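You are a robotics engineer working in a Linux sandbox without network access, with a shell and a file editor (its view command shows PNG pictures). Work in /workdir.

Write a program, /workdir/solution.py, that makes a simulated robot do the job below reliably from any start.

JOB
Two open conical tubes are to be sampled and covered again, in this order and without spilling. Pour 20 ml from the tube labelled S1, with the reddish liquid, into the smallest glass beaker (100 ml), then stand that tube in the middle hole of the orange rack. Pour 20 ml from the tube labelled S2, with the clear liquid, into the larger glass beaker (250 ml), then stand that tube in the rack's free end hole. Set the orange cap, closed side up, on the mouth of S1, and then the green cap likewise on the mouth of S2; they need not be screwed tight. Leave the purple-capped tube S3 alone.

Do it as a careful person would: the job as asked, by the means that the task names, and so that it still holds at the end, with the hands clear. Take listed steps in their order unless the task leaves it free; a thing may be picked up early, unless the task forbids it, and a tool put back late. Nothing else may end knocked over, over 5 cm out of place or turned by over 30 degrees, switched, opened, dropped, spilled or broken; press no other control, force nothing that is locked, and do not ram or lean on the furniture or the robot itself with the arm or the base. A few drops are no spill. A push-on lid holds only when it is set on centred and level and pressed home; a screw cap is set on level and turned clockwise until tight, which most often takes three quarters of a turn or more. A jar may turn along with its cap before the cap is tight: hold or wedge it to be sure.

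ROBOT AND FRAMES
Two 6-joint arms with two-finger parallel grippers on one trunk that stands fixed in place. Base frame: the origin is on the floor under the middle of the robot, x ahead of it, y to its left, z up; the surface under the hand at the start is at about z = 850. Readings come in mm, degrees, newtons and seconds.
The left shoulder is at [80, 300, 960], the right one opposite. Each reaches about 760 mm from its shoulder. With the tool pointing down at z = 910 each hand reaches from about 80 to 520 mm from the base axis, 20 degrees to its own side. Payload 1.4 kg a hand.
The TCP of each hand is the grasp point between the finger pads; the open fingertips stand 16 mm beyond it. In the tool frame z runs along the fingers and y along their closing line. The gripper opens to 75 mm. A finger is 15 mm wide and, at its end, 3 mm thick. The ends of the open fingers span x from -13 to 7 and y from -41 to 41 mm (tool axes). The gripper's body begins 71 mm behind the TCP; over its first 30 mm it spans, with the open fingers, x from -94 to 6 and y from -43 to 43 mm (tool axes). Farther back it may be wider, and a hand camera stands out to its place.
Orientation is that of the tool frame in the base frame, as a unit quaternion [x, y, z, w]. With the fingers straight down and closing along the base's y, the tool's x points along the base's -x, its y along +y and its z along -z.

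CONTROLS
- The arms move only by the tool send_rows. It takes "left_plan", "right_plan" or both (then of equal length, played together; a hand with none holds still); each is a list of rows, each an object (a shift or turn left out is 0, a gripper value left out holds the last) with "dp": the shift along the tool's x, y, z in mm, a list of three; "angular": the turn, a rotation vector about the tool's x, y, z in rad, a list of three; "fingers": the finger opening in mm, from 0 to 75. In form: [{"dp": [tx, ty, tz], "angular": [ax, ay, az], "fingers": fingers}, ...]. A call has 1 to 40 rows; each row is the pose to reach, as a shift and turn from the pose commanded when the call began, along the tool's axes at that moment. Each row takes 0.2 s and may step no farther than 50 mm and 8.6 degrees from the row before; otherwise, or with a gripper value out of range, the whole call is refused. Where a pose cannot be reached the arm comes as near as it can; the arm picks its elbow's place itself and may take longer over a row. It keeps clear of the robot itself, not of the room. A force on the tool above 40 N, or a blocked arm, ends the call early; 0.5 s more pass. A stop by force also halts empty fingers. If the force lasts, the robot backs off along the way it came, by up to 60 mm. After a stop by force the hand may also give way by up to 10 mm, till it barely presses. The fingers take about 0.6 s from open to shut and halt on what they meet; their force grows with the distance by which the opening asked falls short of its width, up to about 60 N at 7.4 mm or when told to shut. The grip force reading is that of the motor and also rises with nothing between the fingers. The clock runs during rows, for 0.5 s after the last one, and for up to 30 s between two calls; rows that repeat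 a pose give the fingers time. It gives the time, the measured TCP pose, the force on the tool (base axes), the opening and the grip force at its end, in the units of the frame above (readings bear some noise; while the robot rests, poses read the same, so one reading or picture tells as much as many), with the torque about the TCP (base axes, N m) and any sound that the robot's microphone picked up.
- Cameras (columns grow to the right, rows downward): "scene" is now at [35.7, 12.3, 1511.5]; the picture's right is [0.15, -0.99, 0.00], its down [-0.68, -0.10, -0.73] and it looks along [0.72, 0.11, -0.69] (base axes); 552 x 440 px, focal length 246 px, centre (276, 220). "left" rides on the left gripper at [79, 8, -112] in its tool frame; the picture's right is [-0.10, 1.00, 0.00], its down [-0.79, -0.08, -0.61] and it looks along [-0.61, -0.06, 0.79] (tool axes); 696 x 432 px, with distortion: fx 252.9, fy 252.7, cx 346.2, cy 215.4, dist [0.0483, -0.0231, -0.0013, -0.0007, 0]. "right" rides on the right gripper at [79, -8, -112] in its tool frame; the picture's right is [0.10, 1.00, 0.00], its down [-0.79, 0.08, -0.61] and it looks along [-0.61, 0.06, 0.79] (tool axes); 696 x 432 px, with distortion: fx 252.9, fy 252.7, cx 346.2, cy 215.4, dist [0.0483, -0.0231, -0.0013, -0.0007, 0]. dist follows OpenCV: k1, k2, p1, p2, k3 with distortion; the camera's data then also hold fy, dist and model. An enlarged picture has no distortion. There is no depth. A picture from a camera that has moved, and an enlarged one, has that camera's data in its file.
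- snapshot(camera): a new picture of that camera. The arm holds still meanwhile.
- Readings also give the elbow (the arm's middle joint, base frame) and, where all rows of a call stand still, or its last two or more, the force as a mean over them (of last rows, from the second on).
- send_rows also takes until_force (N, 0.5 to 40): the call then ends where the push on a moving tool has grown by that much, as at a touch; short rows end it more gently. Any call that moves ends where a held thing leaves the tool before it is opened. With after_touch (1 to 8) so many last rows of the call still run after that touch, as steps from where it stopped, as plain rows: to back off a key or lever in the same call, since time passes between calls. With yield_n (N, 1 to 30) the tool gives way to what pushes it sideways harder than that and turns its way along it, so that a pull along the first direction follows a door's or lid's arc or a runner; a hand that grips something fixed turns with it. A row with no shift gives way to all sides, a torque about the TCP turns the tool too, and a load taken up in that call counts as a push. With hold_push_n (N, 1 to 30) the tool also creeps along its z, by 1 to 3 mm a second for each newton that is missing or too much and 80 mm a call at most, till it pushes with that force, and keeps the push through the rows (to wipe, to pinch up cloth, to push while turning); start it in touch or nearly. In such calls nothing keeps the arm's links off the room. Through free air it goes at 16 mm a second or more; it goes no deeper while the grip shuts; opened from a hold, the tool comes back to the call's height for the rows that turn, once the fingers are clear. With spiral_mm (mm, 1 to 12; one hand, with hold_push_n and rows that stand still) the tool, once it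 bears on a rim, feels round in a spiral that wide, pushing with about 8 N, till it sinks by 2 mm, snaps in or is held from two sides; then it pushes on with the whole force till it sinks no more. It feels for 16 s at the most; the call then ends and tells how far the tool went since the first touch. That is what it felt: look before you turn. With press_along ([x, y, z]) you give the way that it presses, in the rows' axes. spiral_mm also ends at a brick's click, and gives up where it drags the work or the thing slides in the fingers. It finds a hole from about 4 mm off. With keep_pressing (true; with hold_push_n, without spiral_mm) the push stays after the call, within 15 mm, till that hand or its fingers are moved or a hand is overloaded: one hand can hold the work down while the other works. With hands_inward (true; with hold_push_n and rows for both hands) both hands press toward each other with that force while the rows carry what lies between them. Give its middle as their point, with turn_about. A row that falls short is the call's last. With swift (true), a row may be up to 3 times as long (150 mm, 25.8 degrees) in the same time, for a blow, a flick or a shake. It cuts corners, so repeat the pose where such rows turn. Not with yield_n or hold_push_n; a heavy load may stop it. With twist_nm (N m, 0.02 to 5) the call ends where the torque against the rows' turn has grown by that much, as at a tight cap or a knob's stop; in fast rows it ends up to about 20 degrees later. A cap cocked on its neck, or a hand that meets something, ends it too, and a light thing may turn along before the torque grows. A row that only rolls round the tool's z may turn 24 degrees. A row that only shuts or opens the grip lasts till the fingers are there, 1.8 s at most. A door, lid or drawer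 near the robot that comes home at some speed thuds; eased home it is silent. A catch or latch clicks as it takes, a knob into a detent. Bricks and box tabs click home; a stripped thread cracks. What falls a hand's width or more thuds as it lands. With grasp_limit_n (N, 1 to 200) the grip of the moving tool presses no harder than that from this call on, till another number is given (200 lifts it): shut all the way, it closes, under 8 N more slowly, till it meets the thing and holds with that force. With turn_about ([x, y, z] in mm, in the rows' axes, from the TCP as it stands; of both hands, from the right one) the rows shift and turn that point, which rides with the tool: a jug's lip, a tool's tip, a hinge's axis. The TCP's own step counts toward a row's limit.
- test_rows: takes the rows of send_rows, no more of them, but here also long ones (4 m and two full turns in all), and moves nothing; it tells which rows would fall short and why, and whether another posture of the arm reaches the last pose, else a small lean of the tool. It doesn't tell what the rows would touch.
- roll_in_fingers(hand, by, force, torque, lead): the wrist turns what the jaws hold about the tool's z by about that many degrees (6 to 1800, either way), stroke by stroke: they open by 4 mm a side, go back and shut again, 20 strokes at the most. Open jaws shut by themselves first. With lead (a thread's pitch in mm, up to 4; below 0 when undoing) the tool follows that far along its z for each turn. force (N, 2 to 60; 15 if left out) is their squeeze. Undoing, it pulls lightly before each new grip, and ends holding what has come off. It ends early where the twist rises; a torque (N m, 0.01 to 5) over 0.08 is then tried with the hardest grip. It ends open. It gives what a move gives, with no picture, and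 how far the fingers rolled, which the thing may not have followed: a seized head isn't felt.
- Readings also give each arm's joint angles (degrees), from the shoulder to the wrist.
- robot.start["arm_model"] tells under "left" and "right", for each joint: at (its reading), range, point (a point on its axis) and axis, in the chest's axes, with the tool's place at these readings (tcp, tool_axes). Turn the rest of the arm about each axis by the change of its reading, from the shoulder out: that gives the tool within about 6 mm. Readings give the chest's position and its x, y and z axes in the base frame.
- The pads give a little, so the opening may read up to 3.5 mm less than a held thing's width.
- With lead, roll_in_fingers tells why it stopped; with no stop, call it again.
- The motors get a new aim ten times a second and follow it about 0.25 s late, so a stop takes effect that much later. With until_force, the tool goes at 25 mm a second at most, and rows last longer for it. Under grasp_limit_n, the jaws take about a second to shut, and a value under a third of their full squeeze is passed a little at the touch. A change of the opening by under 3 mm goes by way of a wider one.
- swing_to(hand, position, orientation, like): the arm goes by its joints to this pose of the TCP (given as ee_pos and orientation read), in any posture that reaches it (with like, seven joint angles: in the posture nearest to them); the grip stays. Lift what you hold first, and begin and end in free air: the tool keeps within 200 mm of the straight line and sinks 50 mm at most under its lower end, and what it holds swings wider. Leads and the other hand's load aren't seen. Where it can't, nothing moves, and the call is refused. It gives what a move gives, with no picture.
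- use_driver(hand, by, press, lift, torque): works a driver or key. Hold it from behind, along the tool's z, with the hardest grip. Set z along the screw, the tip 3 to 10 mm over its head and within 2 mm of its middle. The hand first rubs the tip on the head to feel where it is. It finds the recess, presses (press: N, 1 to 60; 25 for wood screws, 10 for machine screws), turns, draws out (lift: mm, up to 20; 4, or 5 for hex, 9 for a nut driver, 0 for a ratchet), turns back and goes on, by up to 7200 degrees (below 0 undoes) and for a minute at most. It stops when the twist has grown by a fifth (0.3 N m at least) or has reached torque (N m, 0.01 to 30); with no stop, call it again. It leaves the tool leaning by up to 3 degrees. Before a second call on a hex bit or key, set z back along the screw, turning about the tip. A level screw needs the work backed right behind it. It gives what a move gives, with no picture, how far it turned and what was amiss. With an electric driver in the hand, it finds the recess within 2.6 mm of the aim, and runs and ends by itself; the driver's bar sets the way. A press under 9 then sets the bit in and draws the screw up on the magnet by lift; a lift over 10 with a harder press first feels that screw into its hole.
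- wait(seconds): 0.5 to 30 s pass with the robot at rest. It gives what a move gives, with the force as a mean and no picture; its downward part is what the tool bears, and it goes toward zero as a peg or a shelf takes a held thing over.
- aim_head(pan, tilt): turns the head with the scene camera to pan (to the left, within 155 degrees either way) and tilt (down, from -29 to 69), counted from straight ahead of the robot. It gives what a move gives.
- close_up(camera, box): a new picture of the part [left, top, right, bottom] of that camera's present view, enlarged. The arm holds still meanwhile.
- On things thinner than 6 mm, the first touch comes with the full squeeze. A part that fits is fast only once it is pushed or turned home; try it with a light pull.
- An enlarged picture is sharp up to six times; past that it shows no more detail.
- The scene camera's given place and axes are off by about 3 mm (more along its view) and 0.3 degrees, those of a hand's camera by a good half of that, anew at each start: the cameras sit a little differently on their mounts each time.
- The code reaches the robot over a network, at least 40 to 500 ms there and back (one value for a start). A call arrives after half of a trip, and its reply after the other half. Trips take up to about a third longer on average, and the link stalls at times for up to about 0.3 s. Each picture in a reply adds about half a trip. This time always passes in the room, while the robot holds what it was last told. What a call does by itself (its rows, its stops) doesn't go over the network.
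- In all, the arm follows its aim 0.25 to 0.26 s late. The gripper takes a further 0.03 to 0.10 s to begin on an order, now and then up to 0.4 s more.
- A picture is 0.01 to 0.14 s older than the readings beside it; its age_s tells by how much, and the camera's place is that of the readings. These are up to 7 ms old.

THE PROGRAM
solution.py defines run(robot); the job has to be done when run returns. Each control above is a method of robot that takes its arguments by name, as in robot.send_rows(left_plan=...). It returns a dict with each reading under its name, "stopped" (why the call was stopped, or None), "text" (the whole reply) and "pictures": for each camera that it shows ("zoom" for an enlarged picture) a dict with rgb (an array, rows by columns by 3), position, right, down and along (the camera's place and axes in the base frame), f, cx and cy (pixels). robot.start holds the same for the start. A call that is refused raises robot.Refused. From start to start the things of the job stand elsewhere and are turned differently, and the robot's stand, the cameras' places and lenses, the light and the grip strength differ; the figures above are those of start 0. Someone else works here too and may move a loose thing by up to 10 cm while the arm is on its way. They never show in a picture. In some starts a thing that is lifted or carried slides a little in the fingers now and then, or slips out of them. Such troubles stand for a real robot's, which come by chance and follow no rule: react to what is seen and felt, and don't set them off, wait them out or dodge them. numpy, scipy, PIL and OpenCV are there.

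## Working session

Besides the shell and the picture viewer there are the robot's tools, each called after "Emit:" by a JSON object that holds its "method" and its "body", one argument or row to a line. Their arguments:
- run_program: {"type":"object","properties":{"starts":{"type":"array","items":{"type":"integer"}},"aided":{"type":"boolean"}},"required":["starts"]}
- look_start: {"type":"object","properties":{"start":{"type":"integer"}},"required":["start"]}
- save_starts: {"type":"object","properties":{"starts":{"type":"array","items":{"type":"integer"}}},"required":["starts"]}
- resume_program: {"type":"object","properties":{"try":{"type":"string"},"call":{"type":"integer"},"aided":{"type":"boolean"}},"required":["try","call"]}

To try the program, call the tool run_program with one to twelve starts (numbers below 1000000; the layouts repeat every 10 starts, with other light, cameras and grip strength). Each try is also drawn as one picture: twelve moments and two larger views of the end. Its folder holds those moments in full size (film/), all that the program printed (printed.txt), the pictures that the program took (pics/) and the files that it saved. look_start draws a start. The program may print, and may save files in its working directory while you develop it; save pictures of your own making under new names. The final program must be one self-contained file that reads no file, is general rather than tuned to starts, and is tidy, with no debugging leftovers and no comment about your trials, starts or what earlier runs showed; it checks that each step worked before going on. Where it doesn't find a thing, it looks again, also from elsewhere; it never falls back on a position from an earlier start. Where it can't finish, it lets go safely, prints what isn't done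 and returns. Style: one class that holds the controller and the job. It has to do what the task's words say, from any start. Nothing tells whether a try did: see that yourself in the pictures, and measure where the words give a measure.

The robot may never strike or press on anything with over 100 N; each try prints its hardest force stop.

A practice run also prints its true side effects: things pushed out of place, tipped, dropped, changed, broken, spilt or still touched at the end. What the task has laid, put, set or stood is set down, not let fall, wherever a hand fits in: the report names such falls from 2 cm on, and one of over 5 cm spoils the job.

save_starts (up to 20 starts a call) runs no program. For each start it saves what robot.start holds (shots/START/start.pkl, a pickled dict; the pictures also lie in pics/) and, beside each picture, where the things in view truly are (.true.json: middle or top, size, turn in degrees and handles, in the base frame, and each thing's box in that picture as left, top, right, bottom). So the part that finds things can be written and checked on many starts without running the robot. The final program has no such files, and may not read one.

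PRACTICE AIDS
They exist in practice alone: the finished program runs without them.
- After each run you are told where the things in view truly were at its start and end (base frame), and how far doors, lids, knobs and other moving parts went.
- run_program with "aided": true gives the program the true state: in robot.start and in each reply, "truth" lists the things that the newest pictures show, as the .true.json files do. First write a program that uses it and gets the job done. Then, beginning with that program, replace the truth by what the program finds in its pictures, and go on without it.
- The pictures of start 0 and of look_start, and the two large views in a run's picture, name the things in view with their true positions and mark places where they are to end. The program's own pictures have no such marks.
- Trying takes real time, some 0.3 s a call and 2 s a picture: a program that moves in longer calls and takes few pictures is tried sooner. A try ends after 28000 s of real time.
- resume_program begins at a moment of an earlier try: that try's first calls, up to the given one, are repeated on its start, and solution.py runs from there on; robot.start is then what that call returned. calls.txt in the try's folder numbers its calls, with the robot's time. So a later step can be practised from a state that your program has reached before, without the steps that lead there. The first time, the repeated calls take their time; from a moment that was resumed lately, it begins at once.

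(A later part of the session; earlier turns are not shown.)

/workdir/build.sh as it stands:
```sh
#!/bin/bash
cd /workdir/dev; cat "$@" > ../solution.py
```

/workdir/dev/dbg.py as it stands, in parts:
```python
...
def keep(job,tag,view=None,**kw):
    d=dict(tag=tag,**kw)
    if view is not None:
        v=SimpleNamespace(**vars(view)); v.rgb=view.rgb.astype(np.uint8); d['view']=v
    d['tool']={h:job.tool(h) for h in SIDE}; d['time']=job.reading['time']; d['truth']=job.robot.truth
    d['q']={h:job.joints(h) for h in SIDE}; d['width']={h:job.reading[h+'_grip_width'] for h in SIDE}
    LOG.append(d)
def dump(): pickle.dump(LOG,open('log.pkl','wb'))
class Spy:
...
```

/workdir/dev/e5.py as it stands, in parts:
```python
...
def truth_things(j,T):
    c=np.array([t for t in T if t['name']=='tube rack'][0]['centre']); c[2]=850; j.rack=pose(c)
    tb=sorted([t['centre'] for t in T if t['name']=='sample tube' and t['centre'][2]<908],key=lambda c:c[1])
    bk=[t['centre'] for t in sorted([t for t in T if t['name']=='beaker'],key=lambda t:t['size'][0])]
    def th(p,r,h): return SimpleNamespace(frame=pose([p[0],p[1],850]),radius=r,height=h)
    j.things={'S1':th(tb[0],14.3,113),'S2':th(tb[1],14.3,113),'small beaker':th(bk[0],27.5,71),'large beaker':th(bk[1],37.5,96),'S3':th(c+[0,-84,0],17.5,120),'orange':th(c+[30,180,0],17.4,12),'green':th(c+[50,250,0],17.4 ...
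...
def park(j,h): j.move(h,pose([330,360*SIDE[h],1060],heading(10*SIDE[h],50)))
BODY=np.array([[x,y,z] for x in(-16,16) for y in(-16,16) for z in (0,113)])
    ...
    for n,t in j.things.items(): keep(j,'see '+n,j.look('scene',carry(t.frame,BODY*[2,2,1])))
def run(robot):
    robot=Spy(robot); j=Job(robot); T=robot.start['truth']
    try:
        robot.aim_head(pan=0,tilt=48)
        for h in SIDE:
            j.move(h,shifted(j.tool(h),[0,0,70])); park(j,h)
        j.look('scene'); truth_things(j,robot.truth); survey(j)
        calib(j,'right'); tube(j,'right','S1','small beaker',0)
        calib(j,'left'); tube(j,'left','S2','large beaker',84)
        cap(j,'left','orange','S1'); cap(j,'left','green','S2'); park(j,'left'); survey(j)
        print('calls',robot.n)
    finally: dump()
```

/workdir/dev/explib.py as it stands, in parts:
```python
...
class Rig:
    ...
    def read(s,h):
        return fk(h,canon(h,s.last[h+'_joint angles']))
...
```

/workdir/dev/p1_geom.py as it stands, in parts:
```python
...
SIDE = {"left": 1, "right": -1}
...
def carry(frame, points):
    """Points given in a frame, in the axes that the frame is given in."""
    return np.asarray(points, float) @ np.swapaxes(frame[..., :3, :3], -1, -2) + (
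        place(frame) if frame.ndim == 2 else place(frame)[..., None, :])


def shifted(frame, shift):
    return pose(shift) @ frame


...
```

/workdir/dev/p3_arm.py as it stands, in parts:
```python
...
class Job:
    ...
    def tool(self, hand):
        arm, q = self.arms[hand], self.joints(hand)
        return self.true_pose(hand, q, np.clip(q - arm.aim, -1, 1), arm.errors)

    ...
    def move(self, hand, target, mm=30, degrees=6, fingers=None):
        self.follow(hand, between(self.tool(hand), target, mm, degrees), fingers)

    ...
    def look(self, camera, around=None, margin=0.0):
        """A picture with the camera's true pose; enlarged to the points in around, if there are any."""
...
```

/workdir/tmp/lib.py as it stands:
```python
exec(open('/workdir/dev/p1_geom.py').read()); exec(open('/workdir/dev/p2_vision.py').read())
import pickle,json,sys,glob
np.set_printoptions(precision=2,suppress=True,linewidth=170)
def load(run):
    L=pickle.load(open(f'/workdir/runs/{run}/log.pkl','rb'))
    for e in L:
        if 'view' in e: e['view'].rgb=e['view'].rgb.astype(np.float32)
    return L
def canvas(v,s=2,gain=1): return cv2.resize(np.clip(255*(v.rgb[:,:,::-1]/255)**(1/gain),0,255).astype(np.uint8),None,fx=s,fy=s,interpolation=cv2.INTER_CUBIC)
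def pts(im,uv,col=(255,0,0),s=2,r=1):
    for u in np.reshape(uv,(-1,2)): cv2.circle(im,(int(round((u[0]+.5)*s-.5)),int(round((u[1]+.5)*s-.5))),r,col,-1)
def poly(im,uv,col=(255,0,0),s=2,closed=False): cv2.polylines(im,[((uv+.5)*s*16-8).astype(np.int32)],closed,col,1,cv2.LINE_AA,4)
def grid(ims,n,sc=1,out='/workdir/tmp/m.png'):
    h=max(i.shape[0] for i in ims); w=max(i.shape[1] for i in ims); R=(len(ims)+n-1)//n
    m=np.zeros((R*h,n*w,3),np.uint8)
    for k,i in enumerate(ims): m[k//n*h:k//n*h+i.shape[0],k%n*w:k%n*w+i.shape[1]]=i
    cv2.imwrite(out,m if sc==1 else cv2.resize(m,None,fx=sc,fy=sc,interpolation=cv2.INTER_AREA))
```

View /workdir/tmp/m.png

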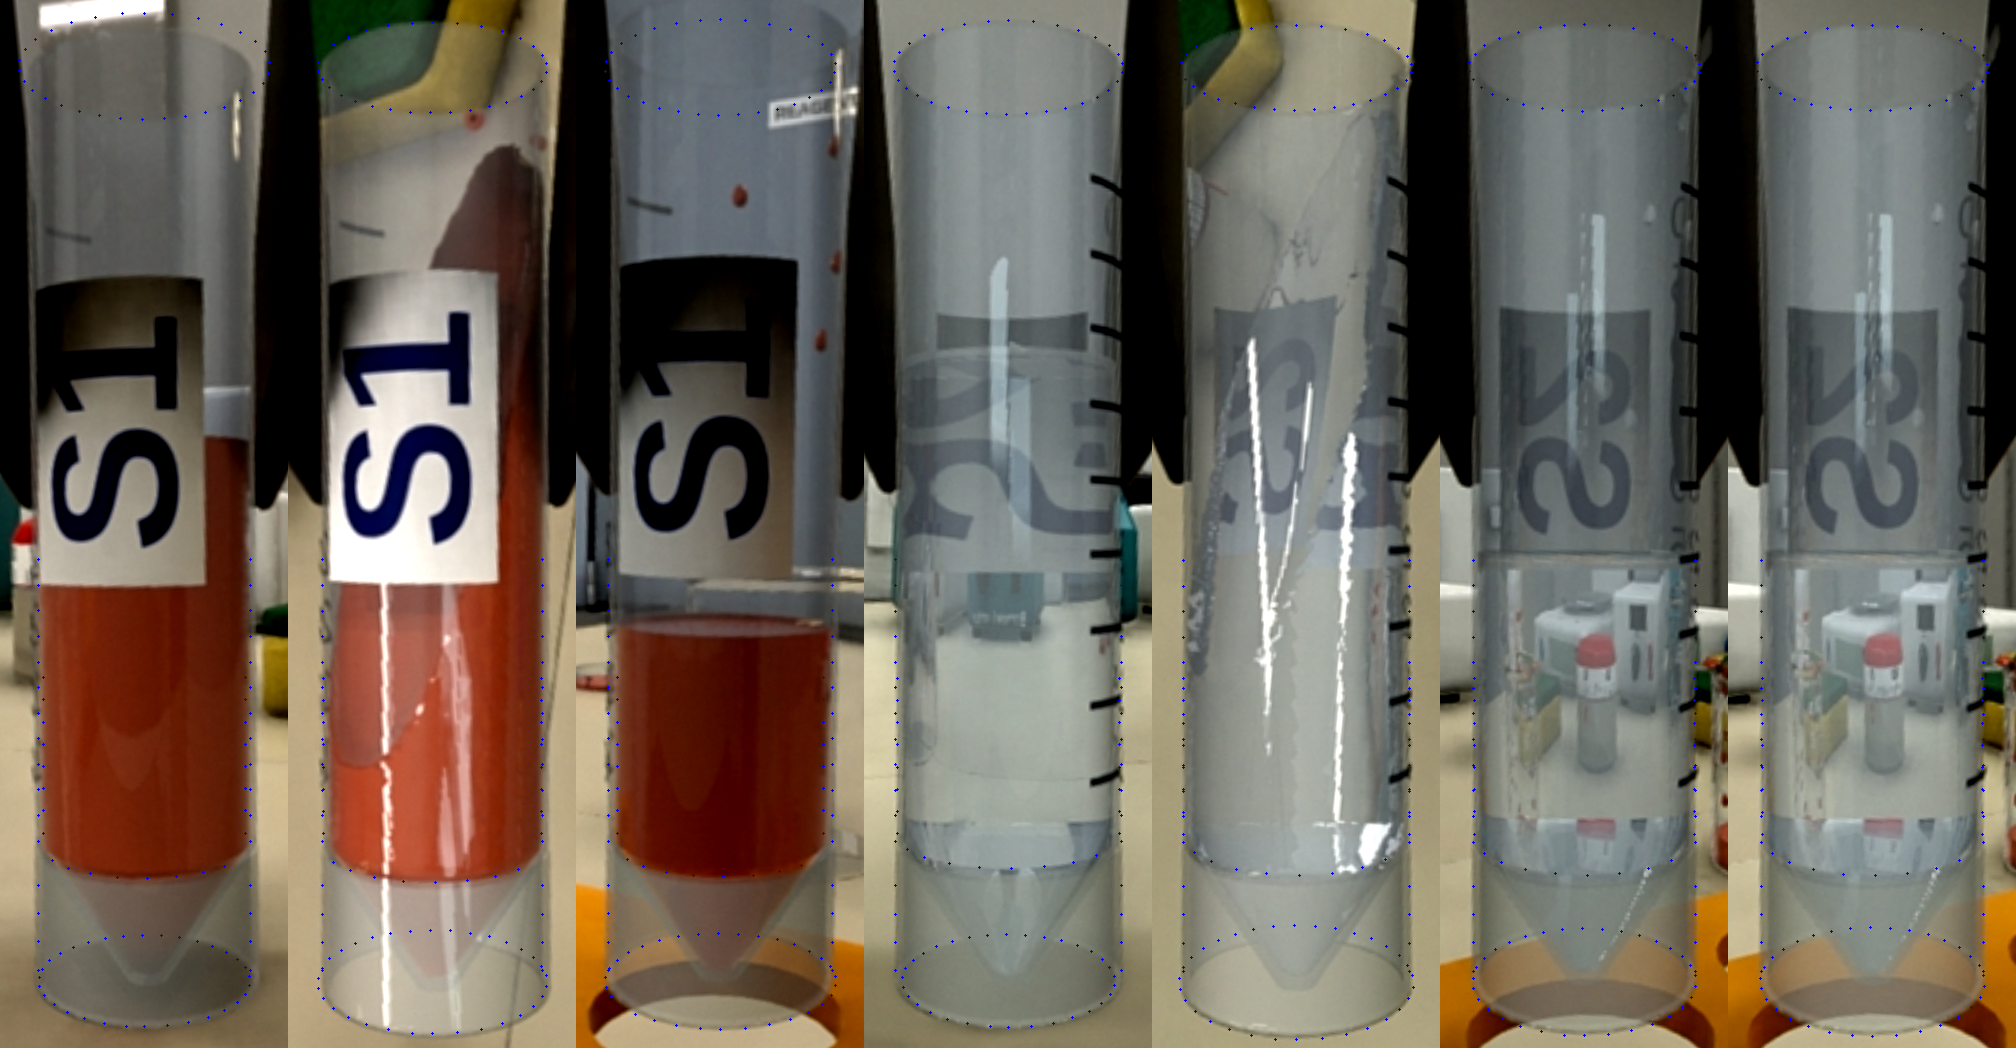

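```bash
cd /workdir
python - <<'EOF'
s=open('/workdir/dev/e5.py').read()
s=s[:s.index('def run(robot)')]+'''def run(robot):
    robot=Spy(robot); j=Job(robot); T=robot.start['truth']
    try:
        robot.aim_head(pan=0,tilt=48)
        for h in SIDE:
            j.move(h,shifted(j.tool(h),[0,0,70])); park(j,h)
        v=j.look('scene'); truth_things(j,robot.truth); keep(j,'scene',v)
        for y in (-160,0,160): keep(j,'survey',j.look('scene',np.array([[x,y+d,z] for x in (345,720) for d in (-150,150) for z in (850,930)])))
        for n in ('S1','S2','small beaker','large beaker'): keep(j,'see '+n,j.look('scene',carry(j.things[n].frame,BODY*[2,2,1])))
    finally: dump()
'''
open('/workdir/dev/e6.py','w').write(s)
EOF
./build.sh p1_geom.py p2_vision.py p2b_plan.py p3_arm.py p4_plan.py dbg.py e6.py
```

```text
(no output)
```

Emit:
{"method": "run_program", "body": {
  "starts": [20,21,22,23,24,25,26,28,29],
  "aided": true
}}

```text
start 20: the program ran to its end; ended at 11 s after 13 calls; force stops 0; side effects: none; picture: runs/010_start20/film.png
truly, at the start (base frame, mm): sample tube middle [608.0, -211.0, 906.0], turned -131.0 degrees; beaker middle [658.0, -113.0, 886.0], turned 34.0 degrees; tube rack hole 3 top [430.0, -50.0, 854.0], turned -90.0 degrees; sample tube middle [548.0, 138.0, 906.0], turned -178.0 degrees; beaker middle [541.0, 11.0, 898.0], turned -131.0 degrees; tube rack hole 1 top [430.0, 34.0, 854.0], turned -90.0 degrees; tube cap middle [460.0, 130.0, 856.0], turned -90.0 degrees; tube cap middle [480.0, 200.0, 856.0], turned -90.0 degrees; sample tube middle [430.0, -134.0, 910.0], turned -90.0 degrees; tube cap middle [430.0, -134.0, 964.0], turned -90.0 degrees; tube rack middle [430.0, -50.0, 877.0], turned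 -90.0 degrees; tip drawer middle [575.0, 450.0, 716.0], slid to 0.0 (shut 0.0, open 380.0); sponge middle [750.0, -290.0, 866.0]; lab cleaner bottle trigger middle [743.0, -395.0, 1030.0], turned to -0.0 degrees (shut 0.0, open 20.0); pipette stand middle [740.0, 450.0, 959.0], turned -90.0 degrees; hand pipette middle [740.0, 450.0, 985.0], turned -90.0 degrees
truly, at the end (base frame, mm): sample tube middle [608.0, -211.0, 906.0], turned -131.0 degrees; beaker middle [658.0, -113.0, 886.0], turned 34.0 degrees; tube rack hole 3 top [430.0, -50.0, 854.0], turned -90.0 degrees; sample tube middle [548.0, 138.0, 906.0], turned -178.0 degrees; beaker middle [541.0, 11.0, 898.0], turned -131.0 degrees; tube rack hole 1 top [430.0, 34.0, 854.0], turned -90.0 degrees; tube cap middle [460.0, 130.0, 856.0], turned -90.0 degrees; tube cap middle [480.0, 200.0, 856.0], turned -90.0 degrees; tube cap middle [430.0, -134.0, 964.0], turned -90.0 degrees; sample tube middle [430.0, -134.0, 910.0], turned -90.0 degrees; tube rack middle [430.0, -50.0, 877.0], turned -90.0 degrees; lab cleaner bottle trigger middle [743.0, -395.0, 1030.0], turned to -0.0 degrees (shut 0.0, open 20.0); hand pipette middle [740.0, 450.0, 985.0], turned -90.0 degrees; pipette plunger middle [740.0, 450.0, 1096.0], slid to -0.0 (shut 0.0, open 14.0); tip drawer middle [575.0, 450.0, 716.0], slid to 0.0 (shut 0.0, open 380.0)
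truly, parts that move: tip drawer slides from 0 (shut) to 380 (open) mm: 0 at the start, 0 to 0 on the way, 0 at the end; lab cleaner bottle trigger turns from 0 (shut) to 20 (open) degrees: -0 at the start, -0 to -0 on the way, -0 at the end; dial turns from 0 (shut) to 355 (open) degrees: 0 at the start, 0 to 0 on the way, 0 at the end; pipette plunger slides from 0 (shut) to 14 (open) mm: -0 at the start, -0 to -0 on the way, -0 at the end

start 21: the program ran to its end; ended at 16 s after 13 calls; force stops 0; side effects: none; picture: runs/010_start21/film.png
truly, at the start (base frame, mm): sample tube middle [504.0, -146.0, 906.0], turned -13.0 degrees; beaker middle [588.0, -86.0, 886.0], turned -41.0 degrees; tube rack hole 3 top [430.0, 0.0, 854.0], turned -90.0 degrees; sample tube middle [623.0, 158.0, 906.0], turned 54.0 degrees; beaker middle [555.0, 37.0, 898.0], turned 23.0 degrees; tube rack hole 1 top [430.0, 84.0, 854.0], turned -90.0 degrees; tube cap middle [460.0, 180.0, 856.0], turned -90.0 degrees; tube cap middle [480.0, 250.0, 856.0], turned -90.0 degrees; sample tube middle [430.0, -84.0, 910.0], turned -90.0 degrees; tube cap middle [430.0, -84.0, 964.0], turned -90.0 degrees; tube rack middle [430.0, 0.0, 877.0], turned -90.0 degrees; tip drawer middle [575.0, 500.0, 716.0], slid to 0.0 (shut 0.0, open 380.0); sponge middle [750.0, -240.0, 866.0]; lab cleaner bottle trigger middle [743.0, -345.0, 1030.0], turned to -0.0 degrees (shut 0.0, open 20.0); lab cleaner bottle middle [770.0, -360.0, 962.0], turned -30.0 degrees; pipette stand middle [740.0, 500.0, 959.0], turned -90.0 degrees
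truly, at the end (base frame, mm): sample tube middle [504.0, -146.0, 906.0], turned -13.0 degrees; beaker middle [588.0, -86.0, 886.0], turned -41.0 degrees; tube rack hole 3 top [430.0, 0.0, 854.0], turned -90.0 degrees; sample tube middle [623.0, 158.0, 906.0], turned 54.0 degrees; beaker middle [555.0, 37.0, 898.0], turned 23.0 degrees; tube rack hole 1 top [430.0, 84.0, 854.0], turned -90.0 degrees; tube cap middle [460.0, 180.0, 856.0], turned -90.0 degrees; tube cap middle [480.0, 250.0, 856.0], turned -90.0 degrees; tube cap middle [430.0, -84.0, 964.0], turned -90.0 degrees; sample tube middle [430.0, -84.0, 910.0], turned -90.0 degrees; lab cleaner bottle trigger middle [743.0, -345.0, 1030.0], turned to -0.0 degrees (shut 0.0, open 20.0); tube rack middle [430.0, 0.0, 877.0], turned -90.0 degrees; hand pipette middle [740.0, 500.0, 985.0], turned -90.0 degrees
truly, parts that move: tip drawer slides from 0 (shut) to 380 (open) mm: 0 at the start, 0 to 0 on the way, 0 at the end; lab cleaner bottle trigger turns from 0 (shut) to 20 (open) degrees: -0 at the start, -0 to -0 on the way, -0 at the end; dial turns from 0 (shut) to 355 (open) degrees: 0 at the start, 0 to 0 on the way, 0 at the end

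start 22: the program ran to its end; ended at 12 s after 13 calls; force stops 0; side effects: none; picture: runs/010_start22/film.png
truly, at the start (base frame, mm): sample tube middle [599.0, -274.0, 906.0], turned -150.0 degrees; beaker middle [618.0, -115.0, 886.0], turned 157.0 degrees; sample tube middle [463.0, 99.0, 906.0], turned 27.0 degrees; beaker middle [489.0, 10.0, 898.0], turned -69.0 degrees; tube rack hole 1 top [380.0, 34.0, 854.0], turned -90.0 degrees; tube cap middle [410.0, 130.0, 856.0], turned -90.0 degrees; tube cap middle [430.0, 200.0, 856.0], turned -90.0 degrees; sample tube middle [380.0, -134.0, 910.0], turned -90.0 degrees; tube cap middle [380.0, -134.0, 964.0], turned -90.0 degrees; tube rack middle [380.0, -50.0, 877.0], turned -90.0 degrees; tip drawer middle [525.0, 450.0, 716.0], slid to 0.0 (shut 0.0, open 380.0); sponge middle [700.0, -290.0, 866.0]; pipette stand middle [690.0, 450.0, 959.0], turned -90.0 degrees; lab cleaner bottle trigger middle [693.0, -395.0, 1030.0], turned to -0.0 degrees (shut 0.0, open 20.0); hand pipette middle [690.0, 450.0, 985.0], turned -90.0 degrees; lab cleaner bottle middle [720.0, -410.0, 962.0], turned -30.0 degrees
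truly, at the end (base frame, mm): sample tube middle [599.0, -274.0, 906.0], turned -150.0 degrees; beaker middle [618.0, -115.0, 886.0], turned 157.0 degrees; tube rack hole 3 top [380.0, -50.0, 854.0], turned -90.0 degrees; sample tube middle [463.0, 99.0, 906.0], turned 27.0 degrees; beaker middle [489.0, 10.0, 898.0], turned -69.0 degrees; tube rack hole 1 top [380.0, 34.0, 854.0], turned -90.0 degrees; tube cap middle [410.0, 130.0, 856.0], turned -90.0 degrees; tube cap middle [430.0, 200.0, 856.0], turned -90.0 degrees; tube cap middle [380.0, -134.0, 964.0], turned -90.0 degrees; sample tube middle [380.0, -134.0, 910.0], turned -90.0 degrees; lab cleaner bottle trigger middle [693.0, -395.0, 1030.0], turned to -0.0 degrees (shut 0.0, open 20.0); tube rack middle [380.0, -50.0, 877.0], turned -90.0 degrees; hand pipette middle [690.0, 450.0, 985.0], turned -90.0 degrees; tip drawer middle [525.0, 450.0, 716.0], slid to 0.0 (shut 0.0, open 380.0); pipette stand middle [690.0, 450.0, 959.0], turned -90.0 degrees; lab cleaner bottle middle [720.0, -410.0, 962.0], turned -30.0 degrees
truly, parts that move: tip drawer slides from 0 (shut) to 380 (open) mm: 0 at the start, 0 to 0 on the way, 0 at the end; lab cleaner bottle trigger turns from 0 (shut) to 20 (open) degrees: -0 at the start, -0 to -0 on the way, -0 at the end; dial turns from 0 (shut) to 355 (open) degrees: 0 at the start, 0 to 0 on the way, 0 at the end

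start 23: the program ran to its end; ended at 15 s after 13 calls; force stops 0; side effects: none; picture: runs/010_start23/film.png
truly, at the start (base frame, mm): sample tube middle [509.0, -277.0, 906.0], turned 148.0 degrees; beaker middle [666.0, -135.0, 886.0], turned 155.0 degrees; tube rack hole 3 top [430.0, -50.0, 854.0], turned -90.0 degrees; sample tube middle [594.0, 124.0, 906.0], turned 96.0 degrees; beaker middle [563.0, 28.0, 898.0], turned 140.0 degrees; tube rack hole 1 top [430.0, 34.0, 854.0], turned -90.0 degrees; tube cap middle [460.0, 130.0, 856.0], turned -90.0 degrees; tube cap middle [480.0, 200.0, 856.0], turned -90.0 degrees; sample tube middle [430.0, -134.0, 910.0], turned -90.0 degrees; tube cap middle [430.0, -134.0, 964.0], turned -90.0 degrees; tube rack middle [430.0, -50.0, 877.0], turned -90.0 degrees; tip drawer middle [575.0, 450.0, 716.0], slid to 0.0 (shut 0.0, open 380.0); pipette stand middle [740.0, 450.0, 959.0], turned -90.0 degrees; hand pipette middle [740.0, 450.0, 985.0], turned -90.0 degrees; tube drawer middle [571.0, 450.0, 539.0], slid to 0.0 (shut 0.0, open 380.0); pipette plunger middle [740.0, 450.0, 1096.0], slid to -0.0 (shut 0.0, open 14.0)
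truly, at the end (base frame, mm): sample tube middle [509.0, -277.0, 906.0], turned 148.0 degrees; beaker middle [666.0, -135.0, 886.0], turned 155.0 degrees; tube rack hole 3 top [430.0, -50.0, 854.0], turned -90.0 degrees; sample tube middle [594.0, 124.0, 906.0], turned 96.0 degrees; beaker middle [563.0, 28.0, 898.0], turned 140.0 degrees; tube rack hole 1 top [430.0, 34.0, 854.0], turned -90.0 degrees; tube cap middle [460.0, 130.0, 856.0], turned -90.0 degrees; tube cap middle [480.0, 200.0, 856.0], turned -90.0 degrees; tube cap middle [430.0, -134.0, 964.0], turned -90.0 degrees; sample tube middle [430.0, -134.0, 910.0], turned -90.0 degrees; tube rack middle [430.0, -50.0, 877.0], turned -90.0 degrees; lab cleaner bottle trigger middle [743.0, -395.0, 1030.0], turned to -0.0 degrees (shut 0.0, open 20.0); pipette plunger middle [740.0, 450.0, 1096.0], slid to -0.0 (shut 0.0, open 14.0); hand pipette middle [740.0, 450.0, 985.0], turned -90.0 degrees; tip drawer middle [575.0, 450.0, 716.0], slid to 0.0 (shut 0.0, open 380.0)
truly, parts that move: tip drawer slides from 0 (shut) to 380 (open) mm: 0 at the start, 0 to 0 on the way, 0 at the end; tube drawer slides from 0 (shut) to 380 (open) mm: 0 at the start, 0 to 0 on the way, 0 at the end; pipette plunger slides from 0 (shut) to 14 (open) mm: -0 at the start, -0 to -0 on the way, -0 at the end; lab cleaner bottle trigger turns from 0 (shut) to 20 (open) degrees: -0 at the start, -0 to -0 on the way, -0 at the end

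start 24: the program ran to its end; ended at 13 s after 13 calls; force stops 0; side effects: none; picture: runs/010_start24/film.png
truly, at the start (base frame, mm): sample tube middle [563.0, -251.0, 906.0], turned -30.0 degrees; beaker middle [461.0, -235.0, 886.0], turned 64.0 degrees; tube rack hole 3 top [380.0, -50.0, 854.0], turned -90.0 degrees; sample tube middle [496.0, 83.0, 906.0], turned -119.0 degrees; beaker middle [542.0, -28.0, 898.0], turned -7.0 degrees; tube rack hole 1 top [380.0, 34.0, 854.0], turned -90.0 degrees; tube cap middle [410.0, 130.0, 856.0], turned -90.0 degrees; tube cap middle [430.0, 200.0, 856.0], turned -90.0 degrees; sample tube middle [380.0, -134.0, 910.0], turned -90.0 degrees; tube cap middle [380.0, -134.0, 964.0], turned -90.0 degrees; tube rack middle [380.0, -50.0, 877.0], turned -90.0 degrees; tip drawer middle [525.0, 450.0, 716.0], slid to 0.0 (shut 0.0, open 380.0); pipette stand middle [690.0, 450.0, 959.0], turned -90.0 degrees; hand pipette middle [690.0, 450.0, 985.0], turned -90.0 degrees; sponge middle [700.0, -290.0, 866.0]; tube drawer middle [521.0, 450.0, 539.0], slid to 0.0 (shut 0.0, open 380.0)
truly, at the end (base frame, mm): sample tube middle [563.0, -251.0, 906.0], turned -30.0 degrees; beaker middle [461.0, -235.0, 886.0], turned 64.0 degrees; tube rack hole 3 top [380.0, -50.0, 854.0], turned -90.0 degrees; sample tube middle [496.0, 83.0, 906.0], turned -119.0 degrees; beaker middle [542.0, -28.0, 898.0], turned -7.0 degrees; tube rack hole 1 top [380.0, 34.0, 854.0], turned -90.0 degrees; tube cap middle [410.0, 130.0, 856.0], turned -90.0 degrees; tube cap middle [430.0, 200.0, 856.0], turned -90.0 degrees; tube cap middle [380.0, -134.0, 964.0], turned -90.0 degrees; sample tube middle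 [380.0, -134.0, 910.0], turned -90.0 degrees; tube rack middle [380.0, -50.0, 877.0], turned -90.0 degrees; lab cleaner bottle trigger middle [693.0, -395.0, 1030.0], turned to -0.0 degrees (shut 0.0, open 20.0); hand pipette middle [690.0, 450.0, 985.0], turned -90.0 degrees; lab cleaner bottle middle [720.0, -410.0, 962.0], turned -30.0 degrees; sponge middle [700.0, -290.0, 866.0]; tip drawer middle [525.0, 450.0, 716.0], slid to 0.0 (shut 0.0, open 380.0)
truly, parts that move: tip drawer slides from 0 (shut) to 380 (open) mm: 0 at the start, 0 to 0 on the way, 0 at the end; tube drawer slides from 0 (shut) to 380 (open) mm: 0 at the start, 0 to 0 on the way, 0 at the end; lab cleaner bottle trigger turns from 0 (shut) to 20 (open) degrees: -0 at the start, -0 to -0 on the way, -0 at the end

start 25: the program ran to its end; ended at 16 s after 13 calls; force stops 0; side effects: none; picture: runs/010_start25/film.png
truly, at the start (base frame, mm): sample tube middle [488.0, -225.0, 906.0], turned 49.0 degrees; beaker middle [651.0, -93.0, 886.0], turned 39.0 degrees; tube rack hole 3 top [430.0, 50.0, 854.0], turned -90.0 degrees; sample tube middle [642.0, 151.0, 906.0], turned -173.0 degrees; beaker middle [546.0, 86.0, 898.0], turned 39.0 degrees; tube rack hole 1 top [430.0, 134.0, 854.0], turned -90.0 degrees; tube cap middle [460.0, 230.0, 856.0], turned -90.0 degrees; tube cap middle [480.0, 300.0, 856.0], turned -90.0 degrees; tube rack middle [430.0, 50.0, 877.0], turned -90.0 degrees; sample tube middle [430.0, -34.0, 910.0], turned -90.0 degrees; tube cap middle [430.0, -34.0, 964.0], turned -90.0 degrees; tip drawer middle [575.0, 550.0, 716.0], slid to 0.0 (shut 0.0, open 380.0); pipette stand middle [740.0, 550.0, 959.0], turned -90.0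 degrees; hand pipette middle [740.0, 550.0, 985.0], turned -90.0 degrees
truly, at the end (base frame, mm): sample tube middle [488.0, -225.0, 906.0], turned 49.0 degrees; beaker middle [651.0, -93.0, 886.0], turned 39.0 degrees; tube rack hole 3 top [430.0, 50.0, 854.0], turned -90.0 degrees; sample tube middle [642.0, 151.0, 906.0], turned -173.0 degrees; beaker middle [546.0, 86.0, 898.0], turned 39.0 degrees; tube rack hole 1 top [430.0, 134.0, 854.0], turned -90.0 degrees; tube cap middle [460.0, 230.0, 856.0], turned -90.0 degrees; tube cap middle [480.0, 300.0, 856.0], turned -90.0 degrees; tube cap middle [430.0, -34.0, 964.0], turned -90.0 degrees; tube rack middle [430.0, 50.0, 877.0], turned -90.0 degrees; sample tube middle [430.0, -34.0, 910.0], turned -90.0 degrees; lab cleaner bottle trigger middle [743.0, -295.0, 1030.0], turned to -0.0 degrees (shut 0.0, open 20.0)
truly, parts that move: tip drawer slides from 0 (shut) to 380 (open) mm: 0 at the start, 0 to 0 on the way, 0 at the end; lab cleaner bottle trigger turns from 0 (shut) to 20 (open) degrees: -0 at the start, -0 to -0 on the way, -0 at the end

start 26: the program ran to its end; ended at 12 s after 13 calls; force stops 0; side effects: none; picture: runs/010_start26/film.png
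truly, at the start (base frame, mm): sample tube middle [483.0, -123.0, 906.0], turned -26.0 degrees; beaker middle [631.0, -116.0, 886.0], turned -65.0 degrees; tube rack hole 3 top [430.0, 50.0, 854.0], turned -90.0 degrees; sample tube middle [530.0, 113.0, 906.0], turned 170.0 degrees; beaker middle [658.0, 185.0, 898.0], turned 34.0 degrees; tube rack hole 1 top [430.0, 134.0, 854.0], turned -90.0 degrees; tube cap middle [460.0, 230.0, 856.0], turned -90.0 degrees; tube cap middle [480.0, 300.0, 856.0], turned -90.0 degrees; tube rack middle [430.0, 50.0, 877.0], turned -90.0 degrees; sample tube middle [430.0, -34.0, 910.0], turned -90.0 degrees; tube cap middle [430.0, -34.0, 964.0], turned -90.0 degrees; tip drawer middle [575.0, 550.0, 716.0], slid to 0.0 (shut 0.0, open 380.0); sponge middle [750.0, -190.0, 866.0]; lab cleaner bottle trigger middle [743.0, -295.0, 1030.0], turned to -0.0 degrees (shut 0.0, open 20.0); lab cleaner bottle middle [770.0, -310.0, 962.0], turned -30.0 degrees; pipette stand middle [740.0, 550.0, 959.0], turned -90.0 degrees
truly, at the end (base frame, mm): sample tube middle [483.0, -123.0, 906.0], turned -26.0 degrees; beaker middle [631.0, -116.0, 886.0], turned -65.0 degrees; tube rack hole 3 top [430.0, 50.0, 854.0], turned -90.0 degrees; sample tube middle [530.0, 113.0, 906.0], turned 170.0 degrees; beaker middle [658.0, 185.0, 898.0], turned 34.0 degrees; tube rack hole 1 top [430.0, 134.0, 854.0], turned -90.0 degrees; tube cap middle [460.0, 230.0, 856.0], turned -90.0 degrees; tube cap middle [480.0, 300.0, 856.0], turned -90.0 degrees; tube cap middle [430.0, -34.0, 964.0], turned -90.0 degrees; sample tube middle [430.0, -34.0, 910.0], turned -90.0 degrees; tube rack middle [430.0, 50.0, 877.0], turned -90.0 degrees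; lab cleaner bottle trigger middle [743.0, -295.0, 1030.0], turned to -0.0 degrees (shut 0.0, open 20.0)
truly, parts that move: tip drawer slides from 0 (shut) to 380 (open) mm: 0 at the start, 0 to 0 on the way, 0 at the end; lab cleaner bottle trigger turns from 0 (shut) to 20 (open) degrees: -0 at the start, -0 to -0 on the way, -0 at the end; dial turns from 0 (shut) to 355 (open) degrees: 0 at the start, 0 to 0 on the way, 0 at the end

start 28: the program ran to its end; ended at 16 s after 13 calls; force stops 0; side effects: none; picture: runs/010_start28/film.png
truly, at the start (base frame, mm): sample tube middle [606.0, -105.0, 906.0], turned -58.0 degrees; beaker middle [518.0, -110.0, 886.0], turned 108.0 degrees; tube rack hole 3 top [430.0, 50.0, 854.0], turned -90.0 degrees; sample tube middle [545.0, 182.0, 906.0], turned 98.0 degrees; beaker middle [537.0, 71.0, 898.0], turned 24.0 degrees; tube rack hole 1 top [430.0, 134.0, 854.0], turned -90.0 degrees; tube cap middle [460.0, 230.0, 856.0], turned -90.0 degrees; tube cap middle [480.0, 300.0, 856.0], turned -90.0 degrees; tube rack middle [430.0, 50.0, 877.0], turned -90.0 degrees; sample tube middle [430.0, -34.0, 910.0], turned -90.0 degrees; tube cap middle [430.0, -34.0, 964.0], turned -90.0 degrees; tip drawer middle [575.0, 550.0, 716.0], slid to 0.0 (shut 0.0, open 380.0); sponge middle [750.0, -190.0, 866.0]; lab cleaner bottle trigger middle [743.0, -295.0, 1030.0], turned to -0.0 degrees (shut 0.0, open 20.0); lab cleaner bottle middle [770.0, -310.0, 962.0], turned -30.0 degrees; pipette stand middle [740.0, 550.0, 959.0], turned -90.0 degrees
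truly, at the end (base frame, mm): sample tube middle [606.0, -105.0, 906.0], turned -58.0 degrees; beaker middle [518.0, -110.0, 886.0], turned 108.0 degrees; tube rack hole 3 top [430.0, 50.0, 854.0], turned -90.0 degrees; sample tube middle [545.0, 182.0, 906.0], turned 98.0 degrees; beaker middle [537.0, 71.0, 898.0], turned 24.0 degrees; tube rack hole 1 top [430.0, 134.0, 854.0], turned -90.0 degrees; tube cap middle [460.0, 230.0, 856.0], turned -90.0 degrees; tube cap middle [480.0, 300.0, 856.0], turned -90.0 degrees; tube cap middle [430.0, -34.0, 964.0], turned -90.0 degrees; sample tube middle [430.0, -34.0, 910.0], turned -90.0 degrees; tube rack middle [430.0, 50.0, 877.0], turned -90.0 degrees; lab cleaner bottle trigger middle [743.0, -295.0, 1030.0], turned to -0.0 degrees (shut 0.0, open 20.0)
truly, parts that move: tip drawer slides from 0 (shut) to 380 (open) mm: 0 at the start, 0 to 0 on the way, 0 at the end; lab cleaner bottle trigger turns from 0 (shut) to 20 (open) degrees: -0 at the start, -0 to -0 on the way, -0 at the end; dial turns from 0 (shut) to 355 (open) degrees: 0 at the start, 0 to 0 on the way, 0 at the end

start 29: the program ran to its end; ended at 12 s after 13 calls; force stops 0; side effects: none; picture: runs/010_start29/film.png
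truly, at the start (base frame, mm): sample tube middle [525.0, -283.0, 906.0], turned 69.0 degrees; beaker middle [481.0, -207.0, 886.0], turned -80.0 degrees; tube rack hole 3 top [430.0, 0.0, 854.0], turned -90.0 degrees; sample tube middle [636.0, 156.0, 906.0], turned 80.0 degrees; beaker middle [588.0, 59.0, 898.0], turned 151.0 degrees; tube rack hole 1 top [430.0, 84.0, 854.0], turned -90.0 degrees; tube cap middle [460.0, 180.0, 856.0], turned -90.0 degrees; tube cap middle [480.0, 250.0, 856.0], turned -90.0 degrees; tube rack middle [430.0, 0.0, 877.0], turned -90.0 degrees; tip drawer middle [575.0, 500.0, 716.0], slid to 0.0 (shut 0.0, open 380.0); sample tube middle [430.0, -84.0, 910.0], turned -90.0 degrees; tube cap middle [430.0, -84.0, 964.0], turned -90.0 degrees; pipette stand middle [740.0, 500.0, 959.0], turned -90.0 degrees; hand pipette middle [740.0, 500.0, 985.0], turned -90.0 degrees; tube drawer middle [571.0, 500.0, 539.0], slid to 0.0 (shut 0.0, open 380.0); pipette plunger middle [740.0, 500.0, 1096.0], slid to -0.0 (shut 0.0, open 14.0)
truly, at the end (base frame, mm): sample tube middle [525.0, -283.0, 906.0], turned 69.0 degrees; beaker middle [481.0, -207.0, 886.0], turned -80.0 degrees; tube rack hole 3 top [430.0, 0.0, 854.0], turned -90.0 degrees; sample tube middle [636.0, 156.0, 906.0], turned 80.0 degrees; beaker middle [588.0, 59.0, 898.0], turned 151.0 degrees; tube rack hole 1 top [430.0, 84.0, 854.0], turned -90.0 degrees; tube cap middle [460.0, 180.0, 856.0], turned -90.0 degrees; tube cap middle [480.0, 250.0, 856.0], turned -90.0 degrees; tube cap middle [430.0, -84.0, 964.0], turned -90.0 degrees; sample tube middle [430.0, -84.0, 910.0], turned -90.0 degrees; tube rack middle [430.0, 0.0, 877.0], turned -90.0 degrees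; lab cleaner bottle trigger middle [743.0, -345.0, 1030.0], turned to -0.0 degrees (shut 0.0, open 20.0); pipette plunger middle [740.0, 500.0, 1096.0], slid to -0.0 (shut 0.0, open 14.0); hand pipette middle [740.0, 500.0, 985.0], turned -90.0 degrees; tip drawer middle [575.0, 500.0, 716.0], slid to 0.0 (shut 0.0, open 380.0)
truly, parts that move: tip drawer slides from 0 (shut) to 380 (open) mm: 0 at the start, 0 to 0 on the way, 0 at the end; tube drawer slides from 0 (shut) to 380 (open) mm: 0 at the start, 0 to 0 on the way, 0 at the end; pipette plunger slides from 0 (shut) to 14 (open) mm: -0 at the start, -0 to -0 on the way, -0 at the end; lab cleaner bottle trigger turns from 0 (shut) to 20 (open) degrees: -0 at the start, -0 to -0 on the way, -0 at the end
```

```bash
cd /workdir
cat > tmp/n.py <<'EOF'
exec(open('tmp/lib.py').read())
ims=[]
for st in (20,21,22,23,24,25,26,28,29):
    L=load(f'010_start{st}')
    ims+=[canvas(e['view'],1) for e in L if e['tag']=='survey'][::2]
grid(ims,6,0.62)
EOF
python tmp/n.py
```

```text
(no output)
```

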